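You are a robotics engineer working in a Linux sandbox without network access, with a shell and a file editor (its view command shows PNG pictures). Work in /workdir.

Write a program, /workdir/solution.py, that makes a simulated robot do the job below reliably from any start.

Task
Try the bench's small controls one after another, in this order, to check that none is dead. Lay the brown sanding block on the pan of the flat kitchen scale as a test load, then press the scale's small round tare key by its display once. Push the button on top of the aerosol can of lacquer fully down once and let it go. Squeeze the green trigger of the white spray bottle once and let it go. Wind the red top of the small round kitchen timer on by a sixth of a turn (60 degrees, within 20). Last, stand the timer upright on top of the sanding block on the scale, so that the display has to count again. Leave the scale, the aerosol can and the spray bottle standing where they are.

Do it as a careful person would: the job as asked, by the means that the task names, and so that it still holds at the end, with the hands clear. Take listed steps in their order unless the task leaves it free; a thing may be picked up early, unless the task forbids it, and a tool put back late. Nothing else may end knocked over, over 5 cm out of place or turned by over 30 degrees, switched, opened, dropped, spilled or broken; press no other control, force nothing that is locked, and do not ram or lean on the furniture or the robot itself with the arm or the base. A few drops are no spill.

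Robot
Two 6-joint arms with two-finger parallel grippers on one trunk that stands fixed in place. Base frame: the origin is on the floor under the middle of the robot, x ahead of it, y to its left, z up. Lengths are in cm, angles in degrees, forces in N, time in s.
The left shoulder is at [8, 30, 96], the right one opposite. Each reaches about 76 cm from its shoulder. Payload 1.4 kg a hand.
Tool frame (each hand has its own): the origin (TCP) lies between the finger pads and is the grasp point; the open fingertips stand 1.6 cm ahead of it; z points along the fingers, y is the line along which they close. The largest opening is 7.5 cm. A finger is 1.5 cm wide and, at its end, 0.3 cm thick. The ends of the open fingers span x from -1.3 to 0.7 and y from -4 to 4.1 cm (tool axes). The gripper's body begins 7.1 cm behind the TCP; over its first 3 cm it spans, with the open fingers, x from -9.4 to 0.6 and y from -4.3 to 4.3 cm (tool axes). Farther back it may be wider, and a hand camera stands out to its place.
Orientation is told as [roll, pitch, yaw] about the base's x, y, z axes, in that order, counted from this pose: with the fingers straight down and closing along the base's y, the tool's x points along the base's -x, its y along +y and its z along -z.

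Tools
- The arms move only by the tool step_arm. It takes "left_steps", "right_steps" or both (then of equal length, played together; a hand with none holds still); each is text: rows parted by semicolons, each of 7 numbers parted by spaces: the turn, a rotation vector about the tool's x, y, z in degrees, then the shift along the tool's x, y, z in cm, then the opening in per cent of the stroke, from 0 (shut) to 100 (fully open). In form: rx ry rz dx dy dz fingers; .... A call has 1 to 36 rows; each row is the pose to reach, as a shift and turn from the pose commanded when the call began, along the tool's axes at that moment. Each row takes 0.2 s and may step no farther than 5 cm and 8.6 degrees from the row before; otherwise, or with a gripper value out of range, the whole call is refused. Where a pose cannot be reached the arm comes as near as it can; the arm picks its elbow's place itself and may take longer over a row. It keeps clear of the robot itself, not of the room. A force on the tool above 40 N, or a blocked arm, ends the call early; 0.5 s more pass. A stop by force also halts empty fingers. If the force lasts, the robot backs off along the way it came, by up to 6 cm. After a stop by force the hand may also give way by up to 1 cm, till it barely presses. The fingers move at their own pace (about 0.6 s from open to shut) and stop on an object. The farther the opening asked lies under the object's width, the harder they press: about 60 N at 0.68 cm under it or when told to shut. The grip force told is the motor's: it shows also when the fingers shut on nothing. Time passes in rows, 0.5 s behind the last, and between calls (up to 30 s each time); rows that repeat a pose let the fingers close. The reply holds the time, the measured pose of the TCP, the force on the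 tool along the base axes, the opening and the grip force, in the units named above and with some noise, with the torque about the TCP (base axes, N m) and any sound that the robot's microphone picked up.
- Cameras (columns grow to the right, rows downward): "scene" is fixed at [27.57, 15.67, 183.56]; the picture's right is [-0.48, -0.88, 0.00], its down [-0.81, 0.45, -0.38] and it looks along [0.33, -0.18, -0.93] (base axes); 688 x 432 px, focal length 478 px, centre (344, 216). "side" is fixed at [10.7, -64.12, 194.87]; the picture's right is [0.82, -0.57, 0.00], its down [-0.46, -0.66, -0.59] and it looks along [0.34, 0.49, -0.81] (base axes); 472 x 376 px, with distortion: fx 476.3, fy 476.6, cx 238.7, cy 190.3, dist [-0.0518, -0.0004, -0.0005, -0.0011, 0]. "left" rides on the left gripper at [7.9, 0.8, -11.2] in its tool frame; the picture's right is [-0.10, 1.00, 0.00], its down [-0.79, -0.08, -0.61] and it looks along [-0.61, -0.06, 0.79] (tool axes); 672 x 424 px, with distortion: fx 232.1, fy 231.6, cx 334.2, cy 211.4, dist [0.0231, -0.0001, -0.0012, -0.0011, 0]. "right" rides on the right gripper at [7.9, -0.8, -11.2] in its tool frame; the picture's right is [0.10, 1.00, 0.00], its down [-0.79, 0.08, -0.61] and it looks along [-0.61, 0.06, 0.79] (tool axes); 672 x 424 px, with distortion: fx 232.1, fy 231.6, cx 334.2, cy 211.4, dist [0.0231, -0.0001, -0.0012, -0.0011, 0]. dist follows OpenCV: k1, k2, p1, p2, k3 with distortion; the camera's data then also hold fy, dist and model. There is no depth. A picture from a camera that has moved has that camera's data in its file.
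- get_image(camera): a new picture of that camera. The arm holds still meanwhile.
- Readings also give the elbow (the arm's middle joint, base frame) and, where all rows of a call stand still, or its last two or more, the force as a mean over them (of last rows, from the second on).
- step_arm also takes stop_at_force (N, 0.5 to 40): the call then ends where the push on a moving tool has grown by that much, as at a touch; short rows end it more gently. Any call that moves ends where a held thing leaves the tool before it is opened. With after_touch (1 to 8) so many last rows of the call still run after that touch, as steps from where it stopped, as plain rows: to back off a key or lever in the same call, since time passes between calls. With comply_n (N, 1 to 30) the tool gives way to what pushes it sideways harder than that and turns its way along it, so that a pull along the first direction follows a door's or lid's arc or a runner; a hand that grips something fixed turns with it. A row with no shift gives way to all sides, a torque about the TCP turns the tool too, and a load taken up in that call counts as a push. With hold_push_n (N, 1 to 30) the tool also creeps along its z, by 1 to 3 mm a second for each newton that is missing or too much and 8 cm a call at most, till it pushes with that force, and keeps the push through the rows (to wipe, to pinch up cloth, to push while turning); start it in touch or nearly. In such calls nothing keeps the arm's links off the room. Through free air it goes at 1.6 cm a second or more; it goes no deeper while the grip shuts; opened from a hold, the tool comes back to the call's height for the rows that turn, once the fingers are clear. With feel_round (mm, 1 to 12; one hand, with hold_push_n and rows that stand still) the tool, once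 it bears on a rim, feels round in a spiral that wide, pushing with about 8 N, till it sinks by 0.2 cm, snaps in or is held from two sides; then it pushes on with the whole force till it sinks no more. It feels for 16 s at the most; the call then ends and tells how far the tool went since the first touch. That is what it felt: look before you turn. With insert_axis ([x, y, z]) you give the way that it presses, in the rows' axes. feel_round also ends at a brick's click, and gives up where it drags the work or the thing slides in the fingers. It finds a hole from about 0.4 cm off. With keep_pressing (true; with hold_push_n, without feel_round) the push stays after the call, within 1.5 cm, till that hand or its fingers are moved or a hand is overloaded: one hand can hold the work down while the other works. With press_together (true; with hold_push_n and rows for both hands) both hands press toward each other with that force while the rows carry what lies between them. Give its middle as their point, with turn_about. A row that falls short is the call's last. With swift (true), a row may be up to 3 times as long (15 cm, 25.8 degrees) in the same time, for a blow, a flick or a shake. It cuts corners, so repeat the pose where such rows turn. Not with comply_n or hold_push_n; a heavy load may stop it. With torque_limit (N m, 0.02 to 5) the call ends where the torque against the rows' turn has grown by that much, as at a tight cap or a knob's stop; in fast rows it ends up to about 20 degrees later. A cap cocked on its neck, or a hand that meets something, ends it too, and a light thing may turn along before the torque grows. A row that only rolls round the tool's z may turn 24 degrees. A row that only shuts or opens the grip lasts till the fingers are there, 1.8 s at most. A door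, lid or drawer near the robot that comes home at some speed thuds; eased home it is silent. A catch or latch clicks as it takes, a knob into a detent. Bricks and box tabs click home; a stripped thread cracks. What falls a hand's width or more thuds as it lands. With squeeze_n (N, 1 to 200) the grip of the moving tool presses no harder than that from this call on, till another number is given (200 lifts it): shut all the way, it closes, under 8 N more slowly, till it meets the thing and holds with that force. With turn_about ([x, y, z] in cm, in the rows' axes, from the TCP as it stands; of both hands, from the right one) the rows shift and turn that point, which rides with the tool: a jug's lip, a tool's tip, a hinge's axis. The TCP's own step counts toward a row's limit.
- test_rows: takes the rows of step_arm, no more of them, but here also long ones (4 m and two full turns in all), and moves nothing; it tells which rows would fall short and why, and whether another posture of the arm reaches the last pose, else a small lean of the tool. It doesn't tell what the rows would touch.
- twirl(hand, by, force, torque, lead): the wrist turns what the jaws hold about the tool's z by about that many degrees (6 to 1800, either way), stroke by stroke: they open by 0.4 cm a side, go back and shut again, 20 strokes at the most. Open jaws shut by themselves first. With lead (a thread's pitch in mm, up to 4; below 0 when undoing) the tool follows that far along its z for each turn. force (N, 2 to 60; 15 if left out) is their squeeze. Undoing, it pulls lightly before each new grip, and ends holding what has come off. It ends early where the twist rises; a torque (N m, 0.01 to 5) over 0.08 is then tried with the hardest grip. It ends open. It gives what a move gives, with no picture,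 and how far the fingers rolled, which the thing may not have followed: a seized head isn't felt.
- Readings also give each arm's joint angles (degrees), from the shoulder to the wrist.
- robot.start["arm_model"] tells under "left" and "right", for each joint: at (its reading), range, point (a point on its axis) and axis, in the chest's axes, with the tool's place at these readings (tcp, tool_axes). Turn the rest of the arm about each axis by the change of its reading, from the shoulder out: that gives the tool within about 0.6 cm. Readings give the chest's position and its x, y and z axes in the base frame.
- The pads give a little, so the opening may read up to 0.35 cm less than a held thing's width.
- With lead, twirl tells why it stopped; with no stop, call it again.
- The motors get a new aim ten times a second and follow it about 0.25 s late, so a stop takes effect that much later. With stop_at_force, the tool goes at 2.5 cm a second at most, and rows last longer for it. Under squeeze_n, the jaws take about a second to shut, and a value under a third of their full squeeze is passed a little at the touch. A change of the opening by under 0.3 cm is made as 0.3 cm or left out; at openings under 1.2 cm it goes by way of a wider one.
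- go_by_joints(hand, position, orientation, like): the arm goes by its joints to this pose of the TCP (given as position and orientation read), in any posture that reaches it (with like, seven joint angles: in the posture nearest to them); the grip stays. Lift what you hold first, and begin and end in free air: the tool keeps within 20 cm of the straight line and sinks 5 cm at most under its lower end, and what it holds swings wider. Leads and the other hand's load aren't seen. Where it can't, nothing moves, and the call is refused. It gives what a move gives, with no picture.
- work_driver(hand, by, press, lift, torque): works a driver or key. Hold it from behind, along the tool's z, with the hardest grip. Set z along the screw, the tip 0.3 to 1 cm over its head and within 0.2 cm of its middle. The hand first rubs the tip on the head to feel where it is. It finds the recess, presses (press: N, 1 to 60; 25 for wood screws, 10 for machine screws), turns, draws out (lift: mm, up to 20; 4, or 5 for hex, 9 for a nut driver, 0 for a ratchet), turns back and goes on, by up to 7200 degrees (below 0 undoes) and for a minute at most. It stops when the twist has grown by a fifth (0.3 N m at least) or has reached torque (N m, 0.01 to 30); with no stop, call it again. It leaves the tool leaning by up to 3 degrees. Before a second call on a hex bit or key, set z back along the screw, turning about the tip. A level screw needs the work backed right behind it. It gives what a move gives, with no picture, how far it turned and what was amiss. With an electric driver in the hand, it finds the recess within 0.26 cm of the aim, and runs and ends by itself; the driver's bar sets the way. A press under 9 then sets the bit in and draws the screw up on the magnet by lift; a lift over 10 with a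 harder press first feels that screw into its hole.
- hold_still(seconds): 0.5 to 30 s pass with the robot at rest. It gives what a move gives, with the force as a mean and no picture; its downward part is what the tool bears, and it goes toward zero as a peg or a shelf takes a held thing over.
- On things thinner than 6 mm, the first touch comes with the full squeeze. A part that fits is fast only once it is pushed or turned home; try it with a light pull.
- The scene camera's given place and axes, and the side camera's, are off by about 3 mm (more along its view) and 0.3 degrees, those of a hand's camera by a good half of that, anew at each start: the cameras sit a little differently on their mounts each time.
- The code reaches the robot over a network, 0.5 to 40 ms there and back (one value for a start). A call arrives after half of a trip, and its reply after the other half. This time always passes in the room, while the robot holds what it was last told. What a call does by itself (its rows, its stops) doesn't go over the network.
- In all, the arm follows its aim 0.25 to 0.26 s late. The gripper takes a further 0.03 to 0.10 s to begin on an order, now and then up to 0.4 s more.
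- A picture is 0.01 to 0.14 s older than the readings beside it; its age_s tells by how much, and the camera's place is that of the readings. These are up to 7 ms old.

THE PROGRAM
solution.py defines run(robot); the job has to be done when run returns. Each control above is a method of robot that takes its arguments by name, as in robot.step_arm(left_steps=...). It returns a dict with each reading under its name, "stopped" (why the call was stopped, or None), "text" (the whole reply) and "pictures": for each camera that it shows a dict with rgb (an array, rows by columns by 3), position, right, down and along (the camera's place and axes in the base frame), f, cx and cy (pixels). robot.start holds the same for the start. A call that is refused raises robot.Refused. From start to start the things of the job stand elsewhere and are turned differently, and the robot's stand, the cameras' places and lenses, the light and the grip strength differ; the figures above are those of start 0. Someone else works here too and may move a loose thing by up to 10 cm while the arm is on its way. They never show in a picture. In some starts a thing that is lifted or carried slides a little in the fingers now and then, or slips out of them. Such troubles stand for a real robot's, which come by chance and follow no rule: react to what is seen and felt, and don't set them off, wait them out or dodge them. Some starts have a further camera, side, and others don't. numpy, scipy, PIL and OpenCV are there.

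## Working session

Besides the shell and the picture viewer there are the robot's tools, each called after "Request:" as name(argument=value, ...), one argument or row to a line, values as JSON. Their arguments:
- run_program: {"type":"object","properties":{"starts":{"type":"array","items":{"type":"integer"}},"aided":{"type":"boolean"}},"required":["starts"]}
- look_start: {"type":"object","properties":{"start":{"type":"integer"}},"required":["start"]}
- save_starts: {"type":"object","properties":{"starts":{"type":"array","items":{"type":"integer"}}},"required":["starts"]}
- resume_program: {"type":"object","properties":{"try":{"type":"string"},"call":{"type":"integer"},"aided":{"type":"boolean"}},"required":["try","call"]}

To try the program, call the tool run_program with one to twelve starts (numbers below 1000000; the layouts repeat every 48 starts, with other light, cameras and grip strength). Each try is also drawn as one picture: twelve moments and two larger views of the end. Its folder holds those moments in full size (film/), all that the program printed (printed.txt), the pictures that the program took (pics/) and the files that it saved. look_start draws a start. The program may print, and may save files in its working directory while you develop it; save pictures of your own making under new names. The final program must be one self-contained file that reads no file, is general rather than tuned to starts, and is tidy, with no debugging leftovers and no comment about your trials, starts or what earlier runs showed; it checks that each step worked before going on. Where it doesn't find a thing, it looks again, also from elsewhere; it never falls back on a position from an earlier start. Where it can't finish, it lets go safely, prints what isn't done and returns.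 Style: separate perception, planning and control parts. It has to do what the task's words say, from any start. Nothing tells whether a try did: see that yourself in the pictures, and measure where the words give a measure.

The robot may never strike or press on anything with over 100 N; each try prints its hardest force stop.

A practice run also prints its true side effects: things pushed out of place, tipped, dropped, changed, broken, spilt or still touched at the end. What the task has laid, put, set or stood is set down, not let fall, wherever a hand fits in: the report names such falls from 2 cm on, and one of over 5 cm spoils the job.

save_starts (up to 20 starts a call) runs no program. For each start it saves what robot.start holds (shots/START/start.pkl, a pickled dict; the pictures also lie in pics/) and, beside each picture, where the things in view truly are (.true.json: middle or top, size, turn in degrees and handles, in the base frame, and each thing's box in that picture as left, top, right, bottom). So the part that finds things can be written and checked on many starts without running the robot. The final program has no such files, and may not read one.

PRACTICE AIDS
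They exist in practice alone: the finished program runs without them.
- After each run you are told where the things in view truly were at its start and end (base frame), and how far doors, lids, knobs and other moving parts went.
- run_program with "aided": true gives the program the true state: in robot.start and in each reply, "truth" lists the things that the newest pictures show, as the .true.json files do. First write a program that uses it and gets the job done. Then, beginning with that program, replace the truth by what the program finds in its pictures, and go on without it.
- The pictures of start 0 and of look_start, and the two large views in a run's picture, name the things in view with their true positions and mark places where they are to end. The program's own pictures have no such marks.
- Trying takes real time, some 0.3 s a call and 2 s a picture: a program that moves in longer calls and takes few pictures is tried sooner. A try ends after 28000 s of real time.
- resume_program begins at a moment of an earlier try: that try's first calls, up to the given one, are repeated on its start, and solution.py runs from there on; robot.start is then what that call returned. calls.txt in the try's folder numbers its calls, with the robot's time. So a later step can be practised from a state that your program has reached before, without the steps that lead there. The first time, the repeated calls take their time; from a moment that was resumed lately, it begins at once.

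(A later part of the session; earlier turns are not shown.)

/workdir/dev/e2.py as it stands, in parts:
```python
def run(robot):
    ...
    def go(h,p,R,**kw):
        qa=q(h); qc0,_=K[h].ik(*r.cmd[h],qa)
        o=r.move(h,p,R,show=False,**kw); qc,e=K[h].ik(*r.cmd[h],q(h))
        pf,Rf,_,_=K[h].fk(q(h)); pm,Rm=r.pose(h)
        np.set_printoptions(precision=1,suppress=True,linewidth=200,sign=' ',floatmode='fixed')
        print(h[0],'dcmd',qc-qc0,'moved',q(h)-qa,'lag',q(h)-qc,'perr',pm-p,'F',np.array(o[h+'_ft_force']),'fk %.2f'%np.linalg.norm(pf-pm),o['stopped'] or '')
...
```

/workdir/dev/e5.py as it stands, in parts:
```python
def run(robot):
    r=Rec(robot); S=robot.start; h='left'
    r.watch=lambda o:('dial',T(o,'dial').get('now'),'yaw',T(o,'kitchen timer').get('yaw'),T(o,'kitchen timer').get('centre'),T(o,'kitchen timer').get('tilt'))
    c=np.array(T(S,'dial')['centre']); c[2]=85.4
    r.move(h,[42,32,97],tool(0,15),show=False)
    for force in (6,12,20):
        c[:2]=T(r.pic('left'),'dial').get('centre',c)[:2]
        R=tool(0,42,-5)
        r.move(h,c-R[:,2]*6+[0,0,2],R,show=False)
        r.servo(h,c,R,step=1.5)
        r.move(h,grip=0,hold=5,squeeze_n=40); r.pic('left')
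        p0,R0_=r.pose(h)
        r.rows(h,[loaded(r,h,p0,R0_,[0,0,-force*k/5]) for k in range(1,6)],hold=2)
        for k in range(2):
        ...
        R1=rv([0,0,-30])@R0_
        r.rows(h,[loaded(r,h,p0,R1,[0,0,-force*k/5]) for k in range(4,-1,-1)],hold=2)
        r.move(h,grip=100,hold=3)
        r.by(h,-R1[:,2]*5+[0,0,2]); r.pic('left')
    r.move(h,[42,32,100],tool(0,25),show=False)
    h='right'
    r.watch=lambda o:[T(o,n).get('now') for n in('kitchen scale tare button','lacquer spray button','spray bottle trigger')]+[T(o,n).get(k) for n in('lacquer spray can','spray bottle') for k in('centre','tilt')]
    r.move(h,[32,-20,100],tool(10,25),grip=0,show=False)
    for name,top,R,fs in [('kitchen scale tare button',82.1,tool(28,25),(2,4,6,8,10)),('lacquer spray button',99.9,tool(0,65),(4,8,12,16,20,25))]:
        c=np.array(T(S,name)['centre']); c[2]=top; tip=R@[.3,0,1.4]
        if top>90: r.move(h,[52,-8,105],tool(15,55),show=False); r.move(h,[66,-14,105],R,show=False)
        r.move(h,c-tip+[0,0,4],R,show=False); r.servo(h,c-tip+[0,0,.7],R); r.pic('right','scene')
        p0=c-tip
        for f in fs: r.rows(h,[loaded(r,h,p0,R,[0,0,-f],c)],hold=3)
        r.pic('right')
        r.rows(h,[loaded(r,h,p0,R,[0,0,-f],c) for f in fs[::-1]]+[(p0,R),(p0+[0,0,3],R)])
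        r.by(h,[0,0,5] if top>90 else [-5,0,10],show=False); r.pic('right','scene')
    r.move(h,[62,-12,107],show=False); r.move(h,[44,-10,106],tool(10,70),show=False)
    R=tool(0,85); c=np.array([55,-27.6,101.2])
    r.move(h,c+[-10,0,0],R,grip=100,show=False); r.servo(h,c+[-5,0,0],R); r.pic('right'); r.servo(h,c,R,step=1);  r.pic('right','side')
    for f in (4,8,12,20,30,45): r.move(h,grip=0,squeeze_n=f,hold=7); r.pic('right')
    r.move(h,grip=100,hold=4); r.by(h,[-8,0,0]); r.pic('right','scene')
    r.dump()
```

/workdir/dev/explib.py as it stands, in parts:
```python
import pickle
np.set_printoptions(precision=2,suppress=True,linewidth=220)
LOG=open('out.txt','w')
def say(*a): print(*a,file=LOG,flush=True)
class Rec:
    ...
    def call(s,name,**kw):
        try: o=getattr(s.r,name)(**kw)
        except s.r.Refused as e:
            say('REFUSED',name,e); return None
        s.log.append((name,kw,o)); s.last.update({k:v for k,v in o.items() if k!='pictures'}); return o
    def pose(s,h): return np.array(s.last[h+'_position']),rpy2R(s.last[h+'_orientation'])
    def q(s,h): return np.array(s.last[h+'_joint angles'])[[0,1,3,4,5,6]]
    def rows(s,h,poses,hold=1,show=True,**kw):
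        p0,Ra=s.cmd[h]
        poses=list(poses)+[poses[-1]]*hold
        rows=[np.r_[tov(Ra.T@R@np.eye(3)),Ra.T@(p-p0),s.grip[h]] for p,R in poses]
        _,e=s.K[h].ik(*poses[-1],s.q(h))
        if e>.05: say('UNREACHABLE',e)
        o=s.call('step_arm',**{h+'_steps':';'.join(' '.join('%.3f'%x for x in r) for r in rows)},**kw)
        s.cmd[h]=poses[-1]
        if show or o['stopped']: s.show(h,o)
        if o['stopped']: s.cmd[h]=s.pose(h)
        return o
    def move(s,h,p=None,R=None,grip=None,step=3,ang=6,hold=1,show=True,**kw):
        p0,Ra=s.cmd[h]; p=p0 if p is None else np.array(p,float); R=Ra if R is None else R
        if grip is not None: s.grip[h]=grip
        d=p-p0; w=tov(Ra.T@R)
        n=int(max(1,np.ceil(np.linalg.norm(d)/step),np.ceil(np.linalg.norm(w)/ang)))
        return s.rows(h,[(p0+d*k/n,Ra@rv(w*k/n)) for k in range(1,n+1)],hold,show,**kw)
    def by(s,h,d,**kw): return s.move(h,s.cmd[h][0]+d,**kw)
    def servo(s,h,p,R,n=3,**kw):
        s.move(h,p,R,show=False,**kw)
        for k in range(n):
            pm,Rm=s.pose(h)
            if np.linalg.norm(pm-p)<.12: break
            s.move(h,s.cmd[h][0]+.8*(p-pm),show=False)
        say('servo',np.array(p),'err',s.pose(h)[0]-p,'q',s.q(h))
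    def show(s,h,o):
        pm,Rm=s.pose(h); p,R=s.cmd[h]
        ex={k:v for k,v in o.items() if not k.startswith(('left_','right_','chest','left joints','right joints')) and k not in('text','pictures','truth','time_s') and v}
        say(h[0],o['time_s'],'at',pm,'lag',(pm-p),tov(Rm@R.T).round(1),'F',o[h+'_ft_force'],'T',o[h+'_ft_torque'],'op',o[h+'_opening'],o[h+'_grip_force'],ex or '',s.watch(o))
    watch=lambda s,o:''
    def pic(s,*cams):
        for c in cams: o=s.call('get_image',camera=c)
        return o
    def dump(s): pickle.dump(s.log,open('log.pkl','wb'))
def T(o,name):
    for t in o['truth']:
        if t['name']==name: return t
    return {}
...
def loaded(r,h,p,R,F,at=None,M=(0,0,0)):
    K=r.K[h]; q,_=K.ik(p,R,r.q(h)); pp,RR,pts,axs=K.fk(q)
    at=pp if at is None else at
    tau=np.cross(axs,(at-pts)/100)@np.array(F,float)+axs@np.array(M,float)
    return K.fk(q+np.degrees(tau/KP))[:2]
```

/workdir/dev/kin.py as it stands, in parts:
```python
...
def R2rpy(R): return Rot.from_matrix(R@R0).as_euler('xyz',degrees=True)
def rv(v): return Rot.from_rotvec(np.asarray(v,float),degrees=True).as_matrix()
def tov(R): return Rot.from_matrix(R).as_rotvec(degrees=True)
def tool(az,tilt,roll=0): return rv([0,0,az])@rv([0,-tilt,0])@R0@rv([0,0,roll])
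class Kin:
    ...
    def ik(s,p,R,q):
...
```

```bash
cd /workdir; python3 - <<'E'
s=open('dev/explib.py').read()
s=s.replace("""        rows=[np.r_[""","""        fine=[]; a=(p0,Ra)
        for b in poses:
            w=tov(a[1].T@b[1]); n=int(max(1,np.ceil(np.linalg.norm(b[0]-a[0])/4.5),np.ceil(np.linalg.norm(w)/8)))
            fine+=[(a[0]+(b[0]-a[0])*k/n,a[1]@rv(w*k/n)) for k in range(1,n+1)]; a=b
        poses=fine
        rows=[np.r_[""")
s=s.replace("""        ex={k:v for k,v in o.items() if not k.startswith(('left_','right_','chest','left joints','right joints')) and k not in('text','pictures','truth','time_s') and v}""","""        ex={k:str(v)[:70] for k,v in o.items() if not k.startswith(('left_','right_','chest','left joints','right joints','stopped in','stops so')) and k not in('text','pictures','truth','time_s') and v}""")
s=s.replace("""'T',o[h+'_ft_torque'],""","")
s=s.replace("np.set_printoptions(precision=2","np.set_printoptions(precision=1")
open('dev/explib.py','w').write(s)
s=open('dev/e5.py').read()
s=s.replace("c[2]=85.4","c[2]=86.3").replace("for force in (6,12,20)","for force in (5,10)").replace("(4,8,12,16,20,25)","(3,6,8,10,12,14,16)").replace("(2,4,6,8,10)","(2,4,6,8)")
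s=s.replace("r.rows(h,[loaded(r,h,p0,R,[0,0,-f],c)],hold=3)","\n            if r.rows(h,[loaded(r,h,p0,R,[0,0,-f],c)],hold=3)['stopped']: break")
s=s.replace("[loaded(r,h,p0,R,[0,0,-f],c) for f in fs[::-1]]+","")
open('dev/e5.py','w').write(s)
E
cat dev/kin.py dev/explib.py dev/e5.py > solution.py
```

```text
(no output)
```

Request:
run_program(
  starts=[0],
  aided=true,
)

```text
start 0: the program ran to its end; ended at 104 s after 96 calls; force stops 0; side effects: none; picture: runs/010_start0/film.png
truly, at the start (base frame, cm): sanding block middle [57.6, 15.8, 81.5], turned 18.0 degrees; kitchen scale pan top [61.8, 0.0, 81.8], turned -90.0 degrees; kitchen scale tare button middle [51.4, -5.5, 81.9], slid to -0.0 (shut 0.0, open 0.2); lacquer spray button middle [70.0, -18.0, 99.2], slid to -0.0 (shut 0.0, open 0.3); spray bottle trigger middle [55.0, -29.9, 102.5], turned to -0.0 degrees (shut 0.0, open 20.0); dial middle [65.3, 30.0, 84.8], turned to 0.0 degrees (shut 0.0, open 355.0); kitchen timer middle [65.3, 30.0, 81.7], turned -104.0 degrees; rubber stamp middle [53.0, 25.0, 83.9], turned -90.0 degrees; spray bottle middle [55.0, -26.3, 93.5], turned 90.0 degrees; kitchen scale middle [60.0, 0.0, 80.9], turned -90.0 degrees; middle table drawer middle [66.1, 50.0, 70.1], slid to 0.0 (shut 0.0, open 32.0); lacquer spray can middle [70.0, -18.0, 89.0], turned -90.0 degrees; right table drawer middle [66.1, -0.5, 70.1], slid to 0.0 (shut 0.0, open 32.0)
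truly, at the end (base frame, cm): sanding block middle [57.6, 15.8, 81.5], turned 18.0 degrees; kitchen scale pan top [61.8, 0.0, 81.8], turned -90.0 degrees; kitchen scale tare button middle [51.4, -5.5, 81.9], slid to -0.0 (shut 0.0, open 0.2); lacquer spray button middle [70.0, -18.0, 99.2], slid to -0.0 (shut 0.0, open 0.3); spray bottle trigger middle [55.0, -29.9, 102.5], turned to -0.0 degrees (shut 0.0, open 20.0); dial middle [65.2, 29.8, 84.8], turned to 45.5 degrees (shut 0.0, open 355.0); kitchen timer middle [65.2, 29.8, 81.7], turned -110.0 degrees; spray bottle middle [55.0, -26.3, 93.5], turned 90.0 degrees; rubber stamp middle [53.0, 25.0, 83.9], turned -90.0 degrees; lacquer spray can middle [70.0, -18.0, 89.0], turned -90.0 degrees; kitchen scale middle [60.0, 0.0, 80.9], turned -90.0 degrees; middle table drawer middle [66.1, 50.0, 70.1], slid to 0.0 (shut 0.0, open 32.0)
truly, parts that move: kitchen scale tare button slides from 0 (shut) to 2 (open) mm: -0 at the start, -0 to 2 on the way, -0 at the end; lacquer spray button slides from 0 (shut) to 3 (open) mm: -0 at the start, -0 to 1.2 on the way, -0 at the end; spray bottle trigger turns from 0 (shut) to 20 (open) degrees: -0 at the start, -0 to 20 on the way, -0 at the end; dial turns from 0 (shut) to 355 (open) degrees: 0 at the start, 0 to 52.5 on the way, 45.5 at the end; middle table drawer slides from 0 (shut) to 320 (open) mm: 0 at the start, 0 to 0 on the way, 0 at the end; right table drawer slides from 0 (shut) to 320 (open) mm: 0 at the start, 0 to 0 on the way, 0 at the end
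```

```bash
cd /workdir; cat $(ls -d runs/* | tail -1)/out.txt | cut -c1-230
```

```text
servo [65.3 30.  86.3] err [-0.   0.1  0.1] q [-0.5 49.5 67.9 20.9 89.7  4.6]
l 8.5 at [65.5 30.1 86.5] lag [-0.   0.2  0.4] [-0.1 -0.1 -0.1] F [-0.7, 0.4, 1.6] op 6.08 35.5  ('dial', 0.0, 'yaw', -103.0, [65.3, 30.0, 81.7], 0)
l 10.4 at [65.4 30.2 86.3] lag [2.4 0.1 3.4] [ 0.  -6.7  0. ] F [0.7, 0.2, 5.5] op 6.08 36.0  ('dial', -0.0, 'yaw', -103.0, [65.3, 30.0, 81.7], 0)
l 12.2 at [65.2 30.1 86.2] lag [ 2.1 -0.   3.3] [ 0.6 -6.6  0.1] F [-6.6, -1.3, 2.8] op 6.08 36.3  ('dial', 9.1, 'yaw', -109.0, [65.2, 29.8, 81.7], 0)
l 13.9 at [65.2 30.2 86.2] lag [1.9 0.  3.1] [ 0.5 -6.  -0.2] F [-8.5, -1.0, 4.1] op 6.08 35.7  ('dial', 23.8, 'yaw', -109.0, [65.2, 29.8, 81.8], 1)
l 15.8 at [65.3 30.2 86.5] lag [-0.1  0.1  0. ] [0.5 0.3 0.2] F [-2.4, -1.2, 0.1] op 6.08 36.1  ('dial', 24.4, 'yaw', -109.0, [65.3, 29.8, 81.8], 1)
l 17.4 at [65.4 30.1 86.5] lag [-0.1  0.1  0. ] [0.5 0.2 0.3] F [0.9, 0.4, 0.3] op 7.49 0.0  ('dial', 24.1, 'yaw', -109.0, [65.3, 29.8, 81.7], 0)
l 18.7 at [62.6 31.7 91.6] lag [ 0.  -0.1 -0.6] [0.1 0.6 0.2] F [1.8, -1.0, -0.8] op 7.49 0.2  ('dial', 24.0, 'yaw', -109.0, [65.3, 29.8, 81.7], 0)
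servo [65.3 29.8 86.3] err [0.  0.1 0. ] q [-0.4 49.4 68.2 20.4 89.5  4.8]
l 26.7 at [65.4 29.8 86.2] lag [-0.2  0.2  0.3] [-0.2 -0.  -0.2] F [-6.2, -0.2, 0.1] op 6.08 35.0  ('dial', 23.2, 'yaw', -109.0, [65.3, 29.9, 81.7], 0)
l 28.7 at [65.2 30.  85.9] lag [5.  0.1 6.5] [ -0.1 -13.6   0.1] F [0.0, -0.2, 8.8] op 6.08 34.8  ('dial', 23.1, 'yaw', -109.0, [65.3, 29.8, 81.7], 0)
l 30.4 at [65.2 30.1 85.8] lag [4.7 0.2 6.3] [  0.4 -13.    0.2] F [-5.4, -0.7, 8.4] op 6.08 35.3  ('dial', 37.3, 'yaw', -109.0, [65.3, 29.8, 81.7], 0)
l 32.1 at [65.1 30.2 85.8] lag [4.2 0.1 6. ] [  0.6 -12.2  -0.5] F [-6.2, -0.8, 8.1] op 6.08 35.1  ('dial', 52.5, 'yaw', -109.0, [65.3, 29.8, 81.7], 0)
l 34.1 at [65.2 30.1 86.3] lag [-0.2  0.3  0.1] [1.1 0.2 0.3] F [-4.1, -0.1, 0.5] op 6.08 34.8  ('dial', 52.5, 'yaw', -110.0, [65.2, 29.8, 81.8], 1)
l 35.6 at [65.2 29.9 86.3] lag [-0.2  0.1  0.1] [ 0.5  0.1 -0. ] F [-4.3, -0.7, 0.3] op 7.49 0.1  ('dial', 52.3, 'yaw', -110.0, [65.2, 29.8, 81.7], 0)
l 36.9 at [62.6 31.5 91.5] lag [ 0.1 -0.  -0.5] [0.  0.4 0.1] F [10.0, 0.6, 1.5] op 7.49 0.1  ('dial', 52.2, 'yaw', -110.0, [65.2, 29.8, 81.7], 0)
servo [51.1 -5.7 84.2] err [-0.1 -0.  -0.1] q [28.5 44.9 75.  34.7 90.4  0.5]
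r 49.0 at [51.  -5.8 83.6] lag [0.5 0.2 1. ] [ 0.6 -1.5 -0.2] F [-2.5, -1.6, 1.3] op 0.0 45.8 {'heard': 'click'} [0.19, -0.0, -0.0, [70.0, -18.0, 89.0], 0, [55.0, -26.3, 93.5], 0]
r 50.3 at [51.  -5.8 83.5] lag [1.1 0.6 1.8] [ 1.4 -3.2 -0.2] F [-2.5, -0.9, 3.2] op 0.0 46.1  [0.2, -0.0, -0.0, [70.0, -18.0, 89.0], 0, [55.0, -26.3, 93.5], 0]
r 51.6 at [50.9 -5.8 83.5] lag [1.7 0.9 2.7] [ 2.3 -4.8 -0.1] F [-2.1, -1.3, 6.0] op 0.0 46.2  [0.2, -0.0, -0.0, [70.0, -18.0, 89.0], 0, [55.0, -26.3, 93.5], 0]
r 53.0 at [50.9 -5.8 83.5] lag [2.4 1.2 3.5] [ 3.1 -6.4 -0.1] F [-2.0, -0.7, 7.1] op 0.0 46.3  [0.2, -0.0, -0.0, [70.0, -18.0, 89.0], 0, [55.0, -26.3, 93.5], 0]
r 54.3 at [50.6 -5.9 85. ] lag [-0.5 -0.3 -1.5] [-1.1  1.6 -0.1] F [1.5, 0.3, -2.7] op 0.0 45.8  [-0.0, -0.0, -0.0, [70.0, -18.0, 89.0], 0, [55.0, -26.3, 93.5], 0]
servo [ 68.9 -18.  101.5] err [-0.  -0.1 -0.3] q [ 13.5  40.6  64.6  10.6 102.5   6.1]
r 66.2 at [ 69.  -17.9 100.9] lag [1.2 0.3 3.5] [ 1.5 -6.  -0.3] F [-1.2, -0.5, 3.7] op 0.0 45.6  [-0.0, -0.0, -0.0, [70.0, -18.0, 89.0], 0, [55.0, -26.3, 93.5], 0]
r 67.5 at [ 68.9 -18.  100.8] lag [2.5 0.5 6.6] [  2.6 -11.3  -0.5] F [0.2, 0.9, 6.5] op 0.0 45.6  [-0.0, 0.01, -0.0, [70.0, -18.0, 89.0], 0, [55.0, -26.3, 93.5], 0]
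r 68.8 at [ 68.8 -17.9 100.6] lag [3.5 0.7 8.4] [  3.4 -15.   -0.6] F [1.3, 0.6, 8.7] op 0.0 46.6 {'heard': 'click'} [-0.0, 0.12, -0.0, [70.0, -18.0, 89.0], 0, [55.0, -26.3, 93.5], 0]
r 70.7 at [ 69.1 -17.8 101.3] lag [ 4.9  1.1 11.2] [  4.5 -20.5  -0.8] F [0.0, -0.3, 0.8] op 0.0 46.0 {'stopped': 'stopped in row 4 (right hand): the arm was blocked (hand on something '} [-0.0, -0.0, -0.0, [70.0, -18.0, 89.0], 0,
r 71.8 at [ 68.4 -18.1 103.2] lag [-0.4 -0.1 -0.6] [-0.4  1.8 -0. ] F [-7.6, -1.7, -3.2] op 0.0 45.9  [-0.0, -0.0, -0.0, [70.0, -18.0, 89.0], 0, [55.0, -26.3, 93.5], 0]
servo [ 50.  -27.6 101.2] err [ 0.2 -0.1  0.1] q [  4.6  -5.  141.  -38.3  94.5   0.4]
servo [ 55.  -27.6 101.2] err [-0.1 -0.  -0.4] q [  4.1   5.5 129.9 -36.1  93.9   0.2]
r 90.1 at [ 55.  -27.5 100.9] lag [-1.   0.1 -1.5] [-0.4  4.5  0.4] F [-3.3, 0.5, -0.5] op 6.16 7.7  [-0.0, -0.0, 3.3, [70.0, -18.0, 89.0], 0, [55.6, -26.3, 93.6], 2]
r 92.2 at [ 55.  -27.5 100.9] lag [-1.   0.1 -1.5] [-0.4  4.5  0.4] F [-3.0, 0.3, 0.2] op 6.16 7.1  [-0.0, -0.0, 3.4, [70.0, -18.0, 89.0], 0, [55.6, -26.3, 93.6], 2]
r 94.4 at [ 55.  -27.5 100.9] lag [-0.9  0.1 -1.5] [-0.4  4.5  0.4] F [-4.0, -0.2, -0.6] op 6.16 7.6  [-0.0, -0.0, 3.4, [70.0, -18.0, 89.0], 0, [55.6, -26.3, 93.6], 2]
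r 96.5 at [ 55.  -27.2 100.8] lag [-1.   0.4 -1.5] [0.4 4.6 1.2] F [-2.9, 0.7, 0.6] op 5.34 17.3 {'heard': 'click'} [-0.0, -0.0, 20.0, [70.0, -18.0, 89.0], 0, [55.6, -26.3, 93.6], 2]
r 98.7 at [ 55.  -27.2 100.8] lag [-0.9  0.4 -1.5] [0.4 4.6 1.2] F [-3.6, 0.3, 0.3] op 5.3 29.0  [-0.0, -0.0, 20.0, [70.0, -18.0, 89.0], 0, [55.6, -26.3, 93.6], 2]
r 100.8 at [ 55.  -27.2 100.8] lag [-0.9  0.4 -1.5] [0.4 4.6 1.2] F [-3.0, -0.6, 0.5] op 5.3 46.9  [-0.0, -0.0, 20.0, [70.0, -18.0, 89.0], 0, [55.6, -26.3, 93.6], 2]
r 102.6 at [ 55.1 -27.6 100.9] lag [-0.9 -0.  -1.5] [-0.5  4.5  0.1] F [-3.6, -0.3, -0.6] op 7.49 0.0  [-0.0, -0.0, -0.0, [70.0, -18.0, 89.0], 0, [55.6, -26.2, 93.6], 3]
r 103.9 at [ 47.9 -27.8 102.6] lag [-0.1 -0.1  0.2] [-0.5  1.9  0.2] F [3.8, 0.3, -0.5] op 7.49 0.2  [-0.0, -0.0, -0.0, [70.0, -18.0, 89.0], 0, [55.0, -26.3, 93.5], 0]
```

```bash
cd /workdir; cat > dev/e6.py <<'E'
def run(robot):
    r=Rec(robot); S=robot.start
    h='right'
    r.watch=lambda o:[T(o,n).get('now') for n in('lacquer spray button',)]+[T(o,n).get(k) for n in('lacquer spray can',) for k in('centre','tilt')]
    r.move(h,[32,-20,100],tool(10,25),grip=0,show=False)
    R=tool(0,60)
    c=np.array(T(S,'lacquer spray button')['centre']); c[2]=99.9; tip=R@[.3,0,1.4]
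    r.move(h,[52,-8,105],tool(15,55),show=False); r.move(h,[66,-14,105],R,show=False)
    p0=c-tip
    def ready():
        r.move(h,p0+[0,0,3],R,show=False); r.servo(h,p0+[0,0,.7],R); r.pic('right')
    def leave():
        pm,Rm=r.pose(h); r.rows(h,[(p0+[0,0,-1],R),(p0+[0,0,3],R)]); r.by(h,[0,0,1])
        r.call('go_by_joints',hand=h,position=list(p0+[0,0,4]),orientation=list(R2rpy(R))); r.cmd[h]=(p0+[0,0,4],R); r.show(h,r.log[-1][2])
    say('small steps'); ready()
    for f in (3,6,7,8,9,10,11,12,13,14,15):
        o=r.rows(h,[loaded(r,h,p0,R,[0,0,-f],c)],hold=1)
        if o['stopped']: say(o['stopped']); break
    leave()
    say('rows under hold_push'); ready()
    r.rows(h,[loaded(r,h,p0,R,[0,0,-f],c) for f in (2,4,6)],hold=1)
    ax=r.cmd[h][1].T@[0,0,-1.]
    o=r.rows(h,[loaded(r,h,p0,R,[0,0,-f],c) for f in np.linspace(6.5,14,12)],hold=5,hold_push_n=13,insert_axis=list(ax)); say(o['stopped'])
    leave()
    say('hold_push only'); ready()
    r.rows(h,[loaded(r,h,p0,R,[0,0,-f],c) for f in (2,4,6)],hold=1)
    d=loaded(r,h,p0,R,[0,0,-12],c)[0]-loaded(r,h,p0,R,[0,0,-6],c)[0]
    ax=r.cmd[h][1].T@(d/np.linalg.norm(d))
    for f in (9,12,15):
        o=r.rows(h,[r.cmd[h]]*10,hold_push_n=f,insert_axis=list(ax),keep_pressing=True); say(o['stopped'])
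        if o['stopped']: break
    r.pic('right')
    r.by(h,[0,0,14]); r.by(h,[0,0,5])
    r.dump()
E
cat dev/kin.py dev/explib.py dev/e6.py > solution.py
```

```text
(no output)
```

Request:
run_program(
  starts=[0],
  aided=true,
)

```text
start 0: the program ran to its end; ended at 52 s after 46 calls; force stops 0; side effects: none; picture: runs/011_start0/film.png
truly, at the start (base frame, cm): sanding block middle [57.6, 15.8, 81.5], turned 18.0 degrees; kitchen scale pan top [61.8, 0.0, 81.8], turned -90.0 degrees; kitchen scale tare button middle [51.4, -5.5, 81.9], slid to -0.0 (shut 0.0, open 0.2); lacquer spray button middle [70.0, -18.0, 99.2], slid to -0.0 (shut 0.0, open 0.3); spray bottle trigger middle [55.0, -29.9, 102.5], turned to -0.0 degrees (shut 0.0, open 20.0); dial middle [65.3, 30.0, 84.8], turned to 0.0 degrees (shut 0.0, open 355.0); kitchen timer middle [65.3, 30.0, 81.7], turned -104.0 degrees; rubber stamp middle [53.0, 25.0, 83.9], turned -90.0 degrees; spray bottle middle [55.0, -26.3, 93.5], turned 90.0 degrees; kitchen scale middle [60.0, 0.0, 80.9], turned -90.0 degrees; middle table drawer middle [66.1, 50.0, 70.1], slid to 0.0 (shut 0.0, open 32.0); lacquer spray can middle [70.0, -18.0, 89.0], turned -90.0 degrees; right table drawer middle [66.1, -0.5, 70.1], slid to 0.0 (shut 0.0, open 32.0)
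truly, at the end (base frame, cm): sanding block middle [57.6, 15.8, 81.5], turned 18.0 degrees; kitchen scale pan top [61.8, 0.0, 81.8], turned -90.0 degrees; kitchen scale tare button middle [51.4, -5.5, 81.9], slid to -0.0 (shut 0.0, open 0.2); lacquer spray button middle [69.7, -18.1, 99.2], slid to -0.0 (shut 0.0, open 0.3); spray bottle trigger middle [55.0, -29.9, 102.5], turned to -0.0 degrees (shut 0.0, open 20.0); dial middle [65.3, 30.0, 84.8], turned to 0.0 degrees (shut 0.0, open 355.0); kitchen timer middle [65.3, 30.0, 81.7], turned -104.0 degrees; rubber stamp middle [53.0, 25.0, 83.9], turned -90.0 degrees; lacquer spray can middle [69.7, -18.1, 89.0], turned -90.0 degrees; spray bottle middle [55.0, -26.3, 93.5], turned 90.0 degrees; kitchen scale middle [60.0, 0.0, 80.9], turned -90.0 degrees; middle table drawer middle [66.1, 50.0, 70.1], slid to 0.0 (shut 0.0, open 32.0); right table drawer middle [66.1, -0.5, 70.1], slid to 0.0 (shut 0.0, open 32.0)
truly, parts that move: kitchen scale tare button slides from 0 (shut) to 2 (open) mm: -0 at the start, -0 to -0 on the way, -0 at the end; lacquer spray button slides from 0 (shut) to 3 (open) mm: -0 at the start, -0 to 1 on the way, -0 at the end; spray bottle trigger turns from 0 (shut) to 20 (open) degrees: -0 at the start, -0 to -0 on the way, -0 at the end; dial turns from 0 (shut) to 355 (open) degrees: 0 at the start, 0 to 0 on the way, 0 at the end; middle table drawer slides from 0 (shut) to 320 (open) mm: 0 at the start, 0 to 0 on the way, 0 at the end; right table drawer slides from 0 (shut) to 320 (open) mm: 0 at the start, 0 to 0 on the way, 0 at the end
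```

```bash
cd /workdir; cat $(ls -d runs/* | tail -1)/out.txt | cut -c1-230
```

```text
small steps
servo [ 68.9 -18.  101.6] err [-0.1 -0.1 -0.3] q [ 13.3  45.1  52.6  23.5 101.6   6.8]
r 12.2 at [ 69.1 -18.1 101.1] lag [1.2 0.1 3.4] [ 1.  -5.8 -0.3] F [6.7, 1.7, 4.3] op 0.0 45.9  [-0.0, [70.0, -18.0, 89.0], 0]
r 13.1 at [ 69.  -18.1 100.8] lag [2.6 0.3 6.2] [  1.8 -11.2  -0.8] F [1.1, -1.0, 5.3] op 0.0 45.9  [0.02, [70.0, -18.0, 89.0], 0]
r 14.0 at [ 69.  -18.4 100.8] lag [3.  0.2 7.1] [  2.  -12.9  -1.1] F [8.0, 1.6, 8.3] op 0.0 46.4  [0.06, [70.0, -18.0, 89.0], 0]
r 14.9 at [ 69.  -18.4 100.6] lag [3.5 0.2 7.9] [  2.2 -14.5  -1.3] F [2.1, -0.2, 7.5] op 0.0 46.1  [0.1, [70.0, -18.0, 89.0], 0]
r 15.9 at [ 67.8 -19.2  98.4] lag [ 2.8 -0.5  6.6] [  0.9 -11.3  -1.7] F [-1.0, -1.4, 7.3] op 0.0 46.1 {'heard': 'click'} [-0.0, [70.0, -18.1, 89.0], 0]
r 16.8 at [ 67.4 -19.4  98. ] lag [ 3.  -0.6  7.1] [  0.7 -11.9  -1.9] F [-4.8, -2.9, 7.3] op 0.0 45.9  [-0.0, [70.0, -18.1, 89.0], 0]
r 17.7 at [ 67.3 -19.4  98. ] lag [ 3.5 -0.5  7.9] [  1.1 -13.9  -1.9] F [-4.0, -1.8, 9.2] op 0.0 46.3  [-0.0, [70.0, -18.1, 89.0], 0]
r 18.6 at [ 67.2 -19.6  97.7] lag [ 3.9 -0.5  8.6] [  1.  -15.1  -2.2] F [-1.8, -2.5, 10.5] op 0.0 45.9  [-0.0, [70.0, -18.0, 89.0], 0]
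r 19.6 at [ 65.9 -19.8  95.4] lag [ 3.2 -0.6  7.1] [  0.2 -12.2  -2.1] F [-1.8, -1.4, 6.1] op 0.0 46.0  [-0.0, [70.1, -18.0, 89.0], 0]
r 20.5 at [ 62.  -19.4  88. ] lag [-0.1 -0.2  0.5] [-0.5 -0.7 -0.1] F [0.8, 1.1, 1.2] op 0.0 46.3  [-0.0, [70.1, -18.0, 89.0], 0]
r 21.4 at [ 61.5 -19.5  87.5] lag [ 0.1 -0.1  0.8] [-0.3 -1.2 -0.1] F [0.5, 0.1, 1.0] op 0.0 45.8  [-0.0, [70.1, -18.0, 89.0], 0]
r 23.1 at [ 68.8 -18.  102.5] lag [-0.2  0.  -1.4] [-0.2  1.   0. ] F [2.0, 0.1, -1.1] op 0.0 46.1  [-0.0, [69.8, -18.1, 89.0], 0]
r 24.1 at [ 68.8 -18.  104.8] lag [-0.2  0.  -0. ] [ 0.2 -0.5  0. ] F [-2.3, -0.9, -0.8] op 0.0 46.5  [-0.0, [69.9, -18.1, 89.0], 0]
r 24.8 at [ 68.9 -18.1 105.4] lag [-0.1 -0.1  0.5] [ 0.2 -0.7 -0.1] F [-15.6, -3.4, -5.9] op 0.0 45.6  [-0.0, [69.9, -18.1, 89.0], 0]
rows under hold_push
servo [ 68.9 -18.  101.6] err [-0.2 -0.1  0.1] q [ 13.3  44.7  52.6  23.5 101.4   6.8]
r 30.8 at [ 68.9 -18.  100.9] lag [2.4 0.5 6.2] [  2.3 -11.2  -0.3] F [4.5, 0.4, 7.8] op 0.0 45.6  [-0.0, [69.9, -18.1, 89.0], 0]
r 35.2 at [ 70.2 -17.7 101.2] lag [ 8.1  1.6 13.8] [  6.5 -31.4  -1.1] F [-3.5, -1.3, 0.2] op 0.0 45.6 {'stopped': 'stopped in row 17 (right hand): the arm was blocked (hand on something', 'heard': 'click'} [-0.0, [69.7, -18.1, 89
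stopped in row 17 (right hand): the arm was blocked (hand on something outside); the commanded pose is now the measured one
r 36.5 at [ 68.3 -18.  102.9] lag [-0.6 -0.  -1. ] [-0.6  3.1  0.3] F [-14.2, -3.9, -5.1] op 0.0 46.1  [-0.0, [69.7, -18.1, 89.0], 0]
r 37.5 at [ 68.6 -18.  104.2] lag [-0.3 -0.  -0.6] [-0.5  2.8  0.2] F [-7.3, -2.2, -1.5] op 0.0 46.1  [-0.0, [69.7, -18.1, 89.0], 0]
r 38.2 at [ 69.  -17.9 103.4] lag [ 0.1  0.1 -1.5] [-0.2  1.7  0.1] F [6.2, 1.5, 1.1] op 0.0 45.6  [-0.0, [69.7, -18.1, 89.0], 0]
hold_push only
servo [ 68.9 -18.  101.6] err [-0.1 -0.  -0.3] q [ 13.2  44.8  53.3  22.8 101.3   6.7]
r 44.2 at [ 69.1 -18.  100.9] lag [2.6 0.5 6.2] [  2.6 -11.5  -0.2] F [-1.3, -0.6, 5.4] op 0.0 46.4  [-0.0, [69.7, -18.1, 89.0], 0]
r 46.9 at [ 69.  -17.9 100.7] lag [2.5 0.5 6. ] [  3.3 -14.9  -0.2] F [8.0, 2.0, 8.3] op 0.0 46.3  [0.08, [69.7, -18.1, 89.0], 0]
None
r 50.1 at [ 69.2 -18.  101.3] lag [2.7 0.4 6.7] [  4.7 -21.1  -0.6] F [-0.2, 0.4, 1.0] op 0.0 45.9 {'stopped': 'stopped in row 11 (right hand): the arm was blocked (hand on something', 'heard': 'click'} [-0.0, [69.7, -18.1, 89.0],
stopped in row 11 (right hand): the arm was blocked (hand on something outside); the commanded pose is now the measured one
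UNREACHABLE 0.49870694811798877
r 51.7 at [ 69.  -18.1 113.7] lag [-0.1 -0.1 -1.7] [-0.3  1.3  0.1] F [-0.5, -0.8, 0.7] op 0.0 46.3 {'right hand out of reach, approached as far as the arm can': 'row 5 (row 5: the arm is stretched; short by 1.4 cm and 0.0 degrees
UNREACHABLE 3.5815361606766527
r 52.4 at [ 69.  -18.1 113.6] lag [-0.1 -0.1 -6.8] [-0.4  1.5  0.1] F [-5.3, -1.1, -1.5] op 0.0 45.8 {'right hand out of reach, approached as far as the arm can': 'row 1 (row 1: the arm is stretched; short by 2.3 cm and 0.0 degree
```

```bash
cd /workdir; cat > dev/e6.py <<'E'
def run(robot):
    r=Rec(robot); S=robot.start
    h='right'
    r.watch=lambda o:[T(o,n).get('now') for n in('lacquer spray button',)]+[T(o,n).get(k) for n in('lacquer spray can',) for k in('centre','tilt')]
    r.move(h,[32,-20,100],tool(10,25),grip=0,show=False)
    R=tool(-15,87)
    c=np.array(T(S,'lacquer spray button')['centre']); c[2]=99.9; tip=R@[.7,0,-.5]
    r.move(h,[50,-8,105],tool(15,65),show=False); r.move(h,[64,-12,105],R,show=False)
    p0=c-tip
    def ready():
        r.move(h,p0+[0,0,3],R,show=False); r.servo(h,p0+[0,0,1],R); r.pic('right')
    def leave():
        r.rows(h,[(p0+[0,0,-1],R),(p0+[0,0,3],R)])
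        r.call('go_by_joints',hand=h,position=list(p0+[0,0,4]),orientation=list(R2rpy(R))); r.cmd[h]=(p0+[0,0,4],R); r.show(h,r.log[-1][2])
    say('one call'); ready()
    r.rows(h,[loaded(r,h,p0,R,[0,0,-f],c) for f in (1,2,3,4)],hold=1); r.pic('right','side')
    r.rows(h,[loaded(r,h,p0,R,[0,0,-f],c) for f in [5,6,7,8,9,10,11,12,13,14,15,16,16,16,16,14,12,10,8,6,4]],hold=1); r.pic('right')
    leave()
    say('small steps'); ready()
    for f in (3,6,7,8,9,9.5,10,10.5,11,12,13,14,15):
        o=r.rows(h,[loaded(r,h,p0,R,[0,0,-f],c)],hold=0)
        if o['stopped']: say(o['stopped']); break
        if f in(6,9): r.pic('right')
    leave()
    r.dump()
E
cat dev/kin.py dev/explib.py dev/e6.py > solution.py
```

```text
(no output)
```

Request:
run_program(
  starts=[0],
  aided=true,
)

```text
start 0: the program ran to its end; ended at 27 s after 26 calls; force stops 0; side effects: none; picture: runs/012_start0/film.png
truly, at the start (base frame, cm): sanding block middle [57.6, 15.8, 81.5], turned 18.0 degrees; kitchen scale pan top [61.8, 0.0, 81.8], turned -90.0 degrees; kitchen scale tare button middle [51.4, -5.5, 81.9], slid to -0.0 (shut 0.0, open 0.2); lacquer spray button middle [70.0, -18.0, 99.2], slid to -0.0 (shut 0.0, open 0.3); spray bottle trigger middle [55.0, -29.9, 102.5], turned to -0.0 degrees (shut 0.0, open 20.0); dial middle [65.3, 30.0, 84.8], turned to 0.0 degrees (shut 0.0, open 355.0); kitchen timer middle [65.3, 30.0, 81.7], turned -104.0 degrees; rubber stamp middle [53.0, 25.0, 83.9], turned -90.0 degrees; spray bottle middle [55.0, -26.3, 93.5], turned 90.0 degrees; kitchen scale middle [60.0, 0.0, 80.9], turned -90.0 degrees; middle table drawer middle [66.1, 50.0, 70.1], slid to 0.0 (shut 0.0, open 32.0); lacquer spray can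 middle [70.0, -18.0, 89.0], turned -90.0 degrees; right table drawer middle [66.1, -0.5, 70.1], slid to 0.0 (shut 0.0, open 32.0)
truly, at the end (base frame, cm): sanding block middle [57.6, 15.8, 81.5], turned 18.0 degrees; kitchen scale pan top [61.8, 0.0, 81.8], turned -90.0 degrees; kitchen scale tare button middle [51.4, -5.5, 81.9], slid to -0.0 (shut 0.0, open 0.2); lacquer spray button middle [70.0, -18.0, 99.2], slid to -0.0 (shut 0.0, open 0.3); spray bottle trigger middle [55.0, -29.9, 102.5], turned to -0.0 degrees (shut 0.0, open 20.0); dial middle [65.3, 30.0, 84.8], turned to 0.0 degrees (shut 0.0, open 355.0); kitchen timer middle [65.3, 30.0, 81.7], turned -104.0 degrees; lacquer spray can middle [70.0, -18.0, 89.0], turned -90.0 degrees; rubber stamp middle [53.0, 25.0, 83.9], turned -90.0 degrees; spray bottle middle [55.0, -26.3, 93.5], turned 90.0 degrees; kitchen scale middle [60.0, 0.0, 80.9], turned -90.0 degrees; middle table drawer middle [66.1, 50.0, 70.1], slid to 0.0 (shut 0.0, open 32.0); right table drawer middle [66.1, -0.5, 70.1], slid to 0.0 (shut 0.0, open 32.0); black plaque middle [105.0, -14.9, 82.7], turned -92.0 degrees; drying batten middle [105.0, -27.0, 80.9], turned -93.0 degrees; drying batten middle [105.0, -3.0, 80.9], turned -88.0 degrees
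truly, parts that move: kitchen scale tare button slides from 0 (shut) to 2 (open) mm: -0 at the start, -0 to -0 on the way, -0 at the end; lacquer spray button slides from 0 (shut) to 3 (open) mm: -0 at the start, -0 to 0.5 on the way, -0 at the end; spray bottle trigger turns from 0 (shut) to 20 (open) degrees: -0 at the start, -0 to -0 on the way, -0 at the end; dial turns from 0 (shut) to 355 (open) degrees: 0 at the start, 0 to 0 on the way, 0 at the end; middle table drawer slides from 0 (shut) to 320 (open) mm: 0 at the start, 0 to 0 on the way, 0 at the end; right table drawer slides from 0 (shut) to 320 (open) mm: 0 at the start, 0 to 0 on the way, 0 at the end
```

```bash
cd /workdir; cat $(ls -d runs/* | tail -1)/out.txt | cut -c1-230
```

```text
one call
servo [ 70.5 -18.1 101.6] err [-0.  -0.1  0.1] q [ 18.2  42.8  79.8 -29.4 123.2   2.2]
r 11.4 at [ 70.5 -18.1 100.3] lag [0.8 0.2 4.3] [ 2.3 -6.7 -0. ] F [-1.2, -0.5, 4.4] op 0.0 46.1  [-0.0, [70.0, -18.0, 89.0], 0]
r 16.3 at [ 70.5 -18.1 100.3] lag [0.8 0.2 4.4] [ 2.5 -7.3  0.1] F [0.3, -0.4, 2.6] op 0.0 46.2 {'heard': 'click'} [-0.0, [70.0, -18.0, 89.0], 0]
r 17.5 at [ 70.5 -18.4 101.8] lag [ 0.  -0.2 -1.8] [-0.6  2.1  0. ] F [0.6, -0.7, -2.5] op 0.0 45.9  [-0.0, [70.0, -18.0, 89.0], 0]
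r 18.2 at [ 70.6 -18.1 103.3] lag [ 0.1 -0.  -1.3] [-0.2  1.   0.2] F [1.8, -0.2, -2.4] op 0.0 46.2  [-0.0, [70.0, -18.0, 89.0], 0]
small steps
servo [ 70.5 -18.1 101.6] err [0.  0.  0.1] q [ 18.3  42.9  79.6 -29.3 123.    2.1]
r 21.8 at [ 70.3 -18.1 100.3] lag [0.4 0.2 3.2] [ 1.5 -4.2  0.1] F [-1.5, 0.0, 3.3] op 0.0 46.0  [-0.0, [70.0, -18.0, 89.0], 0]
r 22.6 at [ 70.3 -18.2 100.2] lag [1.2 0.3 6.5] [ 3.2 -9.7 -0.1] F [-2.6, -2.0, 6.1] op 0.0 45.8  [-0.0, [70.0, -18.0, 89.0], 0]
r 23.3 at [ 70.3 -18.1 100.2] lag [1.5 0.5 7.6] [  3.8 -11.6   0.1] F [1.5, -0.2, 6.2] op 0.0 46.2  [0.0, [70.0, -18.0, 89.0], 0]
r 24.1 at [ 70.3 -18.2 100. ] lag [1.9 0.6 8.5] [  4.4 -13.5  -0. ] F [-4.8, -1.3, 6.9] op 0.0 46.3  [0.05, [70.0, -18.0, 89.0], 0]
r 25.4 at [ 70.4 -18.1 100.8] lag [ 2.4  0.8 10.4] [  5.7 -17.3  -0.1] F [-0.3, -0.5, -0.1] op 0.0 45.5 {'stopped': 'stopped in row 1 (right hand): the arm was blocked (hand on something ', 'heard': 'click'} [-0.0, [70.0, -18.0, 8
stopped in row 1 (right hand): the arm was blocked (hand on something outside); the commanded pose is now the measured one
r 26.5 at [ 70.3 -18.3 100.8] lag [-0.2 -0.2 -2.8] [-1.1  3.6  0.1] F [2.6, 1.2, -4.2] op 0.0 45.8  [-0.0, [70.0, -18.0, 89.0], 0]
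r 27.2 at [ 70.5 -18.3 103.3] lag [ 0.  -0.1 -1.3] [-0.3  1.2  0.1] F [-5.1, -2.0, -2.7] op 0.0 45.7  [-0.0, [70.0, -18.0, 89.0], 0]
```

```bash
cd /workdir; cat > dev/e7.py <<'E'
def run(robot):
    r=Rec(robot); S=robot.start
    h='right'
    r.watch=lambda o:[T(o,n).get('now') for n in('lacquer spray button',)]+[T(o,n).get(k) for n in('lacquer spray can',) for k in('centre','tilt')]+[(r.q(h)-r.K[h].ik(*r.cmd[h],r.q(h))[0])]
    r.move(h,[28,-18,97],tool(10,5),grip=0,show=False); r.move(h,[34,-12,104],tool(15,30),show=False)
    R=tool(0,38)
    c=np.array(T(S,'lacquer spray button')['centre']); c[2]=99.9; tip=R@[.2,0,1.55]
    r.move(h,[52,-12,106],tool(10,42),show=False)
    p0=c-tip
    r.move(h,p0+[0,0,3],tool(0,42),show=False); r.servo(h,p0+[0,0,1],R); r.pic('right')
    for f in (2,4,5,6,7,8,9,10,11,12,13,14,15,16,17,18):
        a=loaded(r,h,p0,R,[0,0,-f+.66],c); b=loaded(r,h,p0,R,[0,0,-f+.33],c)
        o=r.rows(h,[a,b,loaded(r,h,p0,R,[0,0,-f],c)],hold=0)
        if o['stopped']: say(o['stopped']); break
        if f in(4,12): r.pic('right')
    r.rows(h,[(p0+[0,0,-1],R),(p0+[0,0,2],R)])
    r.dump()
E
cat dev/kin.py dev/explib.py dev/e7.py > solution.py
```

```text
(no output)
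```

Request:
run_program(
  starts=[13],
  aided=true,
)

```text
start 13: the program ran to its end; ended at 31 s after 28 calls; force stops 0; side effects: none; picture: runs/013_start13/film.png
truly, at the start (base frame, cm): sanding block middle [45.8, 10.2, 81.5], turned -172.0 degrees; kitchen scale pan top [51.8, -5.0, 81.8], turned -90.0 degrees; kitchen scale tare button middle [41.4, -10.5, 81.9], slid to -0.0 (shut 0.0, open 0.2); lacquer spray button middle [60.0, -23.0, 99.2], slid to -0.0 (shut 0.0, open 0.3); spray bottle trigger middle [45.0, -34.9, 102.5], turned to -0.0 degrees (shut 0.0, open 20.0); dial middle [58.4, 26.0, 84.8], turned to 0.0 degrees (shut 0.0, open 355.0); kitchen timer middle [58.4, 26.0, 81.7], turned -75.0 degrees; rubber stamp middle [43.0, 20.0, 83.9], turned -90.0 degrees; spray bottle middle [45.0, -31.3, 93.5], turned 90.0 degrees; middle table drawer middle [56.1, 45.0, 70.1], slid to 0.0 (shut 0.0, open 32.0); kitchen scale middle [50.0, -5.0, 80.9], turned -90.0 degrees; lacquer spray can middle [60.0, -23.0, 89.0], turned -90.0 degrees; paint can key middle [65.0, 54.8, 80.3], turned -78.0 degrees; right table drawer middle [56.1, -5.5, 70.1], slid to 0.0 (shut 0.0, open 32.0)
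truly, at the end (base frame, cm): sanding block middle [45.8, 10.2, 81.5], turned -172.0 degrees; kitchen scale pan top [51.8, -5.0, 81.8], turned -90.0 degrees; kitchen scale tare button middle [41.4, -10.5, 81.9], slid to -0.0 (shut 0.0, open 0.2); lacquer spray button middle [60.0, -23.0, 99.2], slid to -0.0 (shut 0.0, open 0.3); spray bottle trigger middle [45.0, -34.9, 102.5], turned to -0.0 degrees (shut 0.0, open 20.0); dial middle [58.4, 26.0, 84.8], turned to 0.0 degrees (shut 0.0, open 355.0); kitchen timer middle [58.4, 26.0, 81.7], turned -75.0 degrees; rubber stamp middle [43.0, 20.0, 83.9], turned -90.0 degrees; lacquer spray can middle [60.0, -23.0, 89.0], turned -90.0 degrees; spray bottle middle [45.0, -31.3, 93.5], turned 90.0 degrees; middle table drawer middle [56.1, 45.0, 70.1], slid to 0.0 (shut 0.0, open 32.0); kitchen scale middle [50.0, -5.0, 80.9], turned -90.0 degrees; right table drawer middle [56.1, -5.5, 70.1], slid to 0.0 (shut 0.0, open 32.0); paint can key middle [65.0, 54.8, 80.3], turned -78.0 degrees; black plaque middle [95.0, -19.9, 82.7], turned -92.0 degrees; drying batten middle [95.0, -32.0, 80.9], turned -93.0 degrees
truly, parts that move: kitchen scale tare button slides from 0 (shut) to 2 (open) mm: -0 at the start, -0 to -0 on the way, -0 at the end; lacquer spray button slides from 0 (shut) to 3 (open) mm: -0 at the start, -0 to 3 on the way, -0 at the end; spray bottle trigger turns from 0 (shut) to 20 (open) degrees: -0 at the start, -0 to -0 on the way, -0 at the end; dial turns from 0 (shut) to 355 (open) degrees: 0 at the start, 0 to 0 on the way, 0 at the end; middle table drawer slides from 0 (shut) to 320 (open) mm: 0 at the start, 0 to 0 on the way, 0 at the end; right table drawer slides from 0 (shut) to 320 (open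) mm: 0 at the start, 0 to 0 on the way, 0 at the end
```

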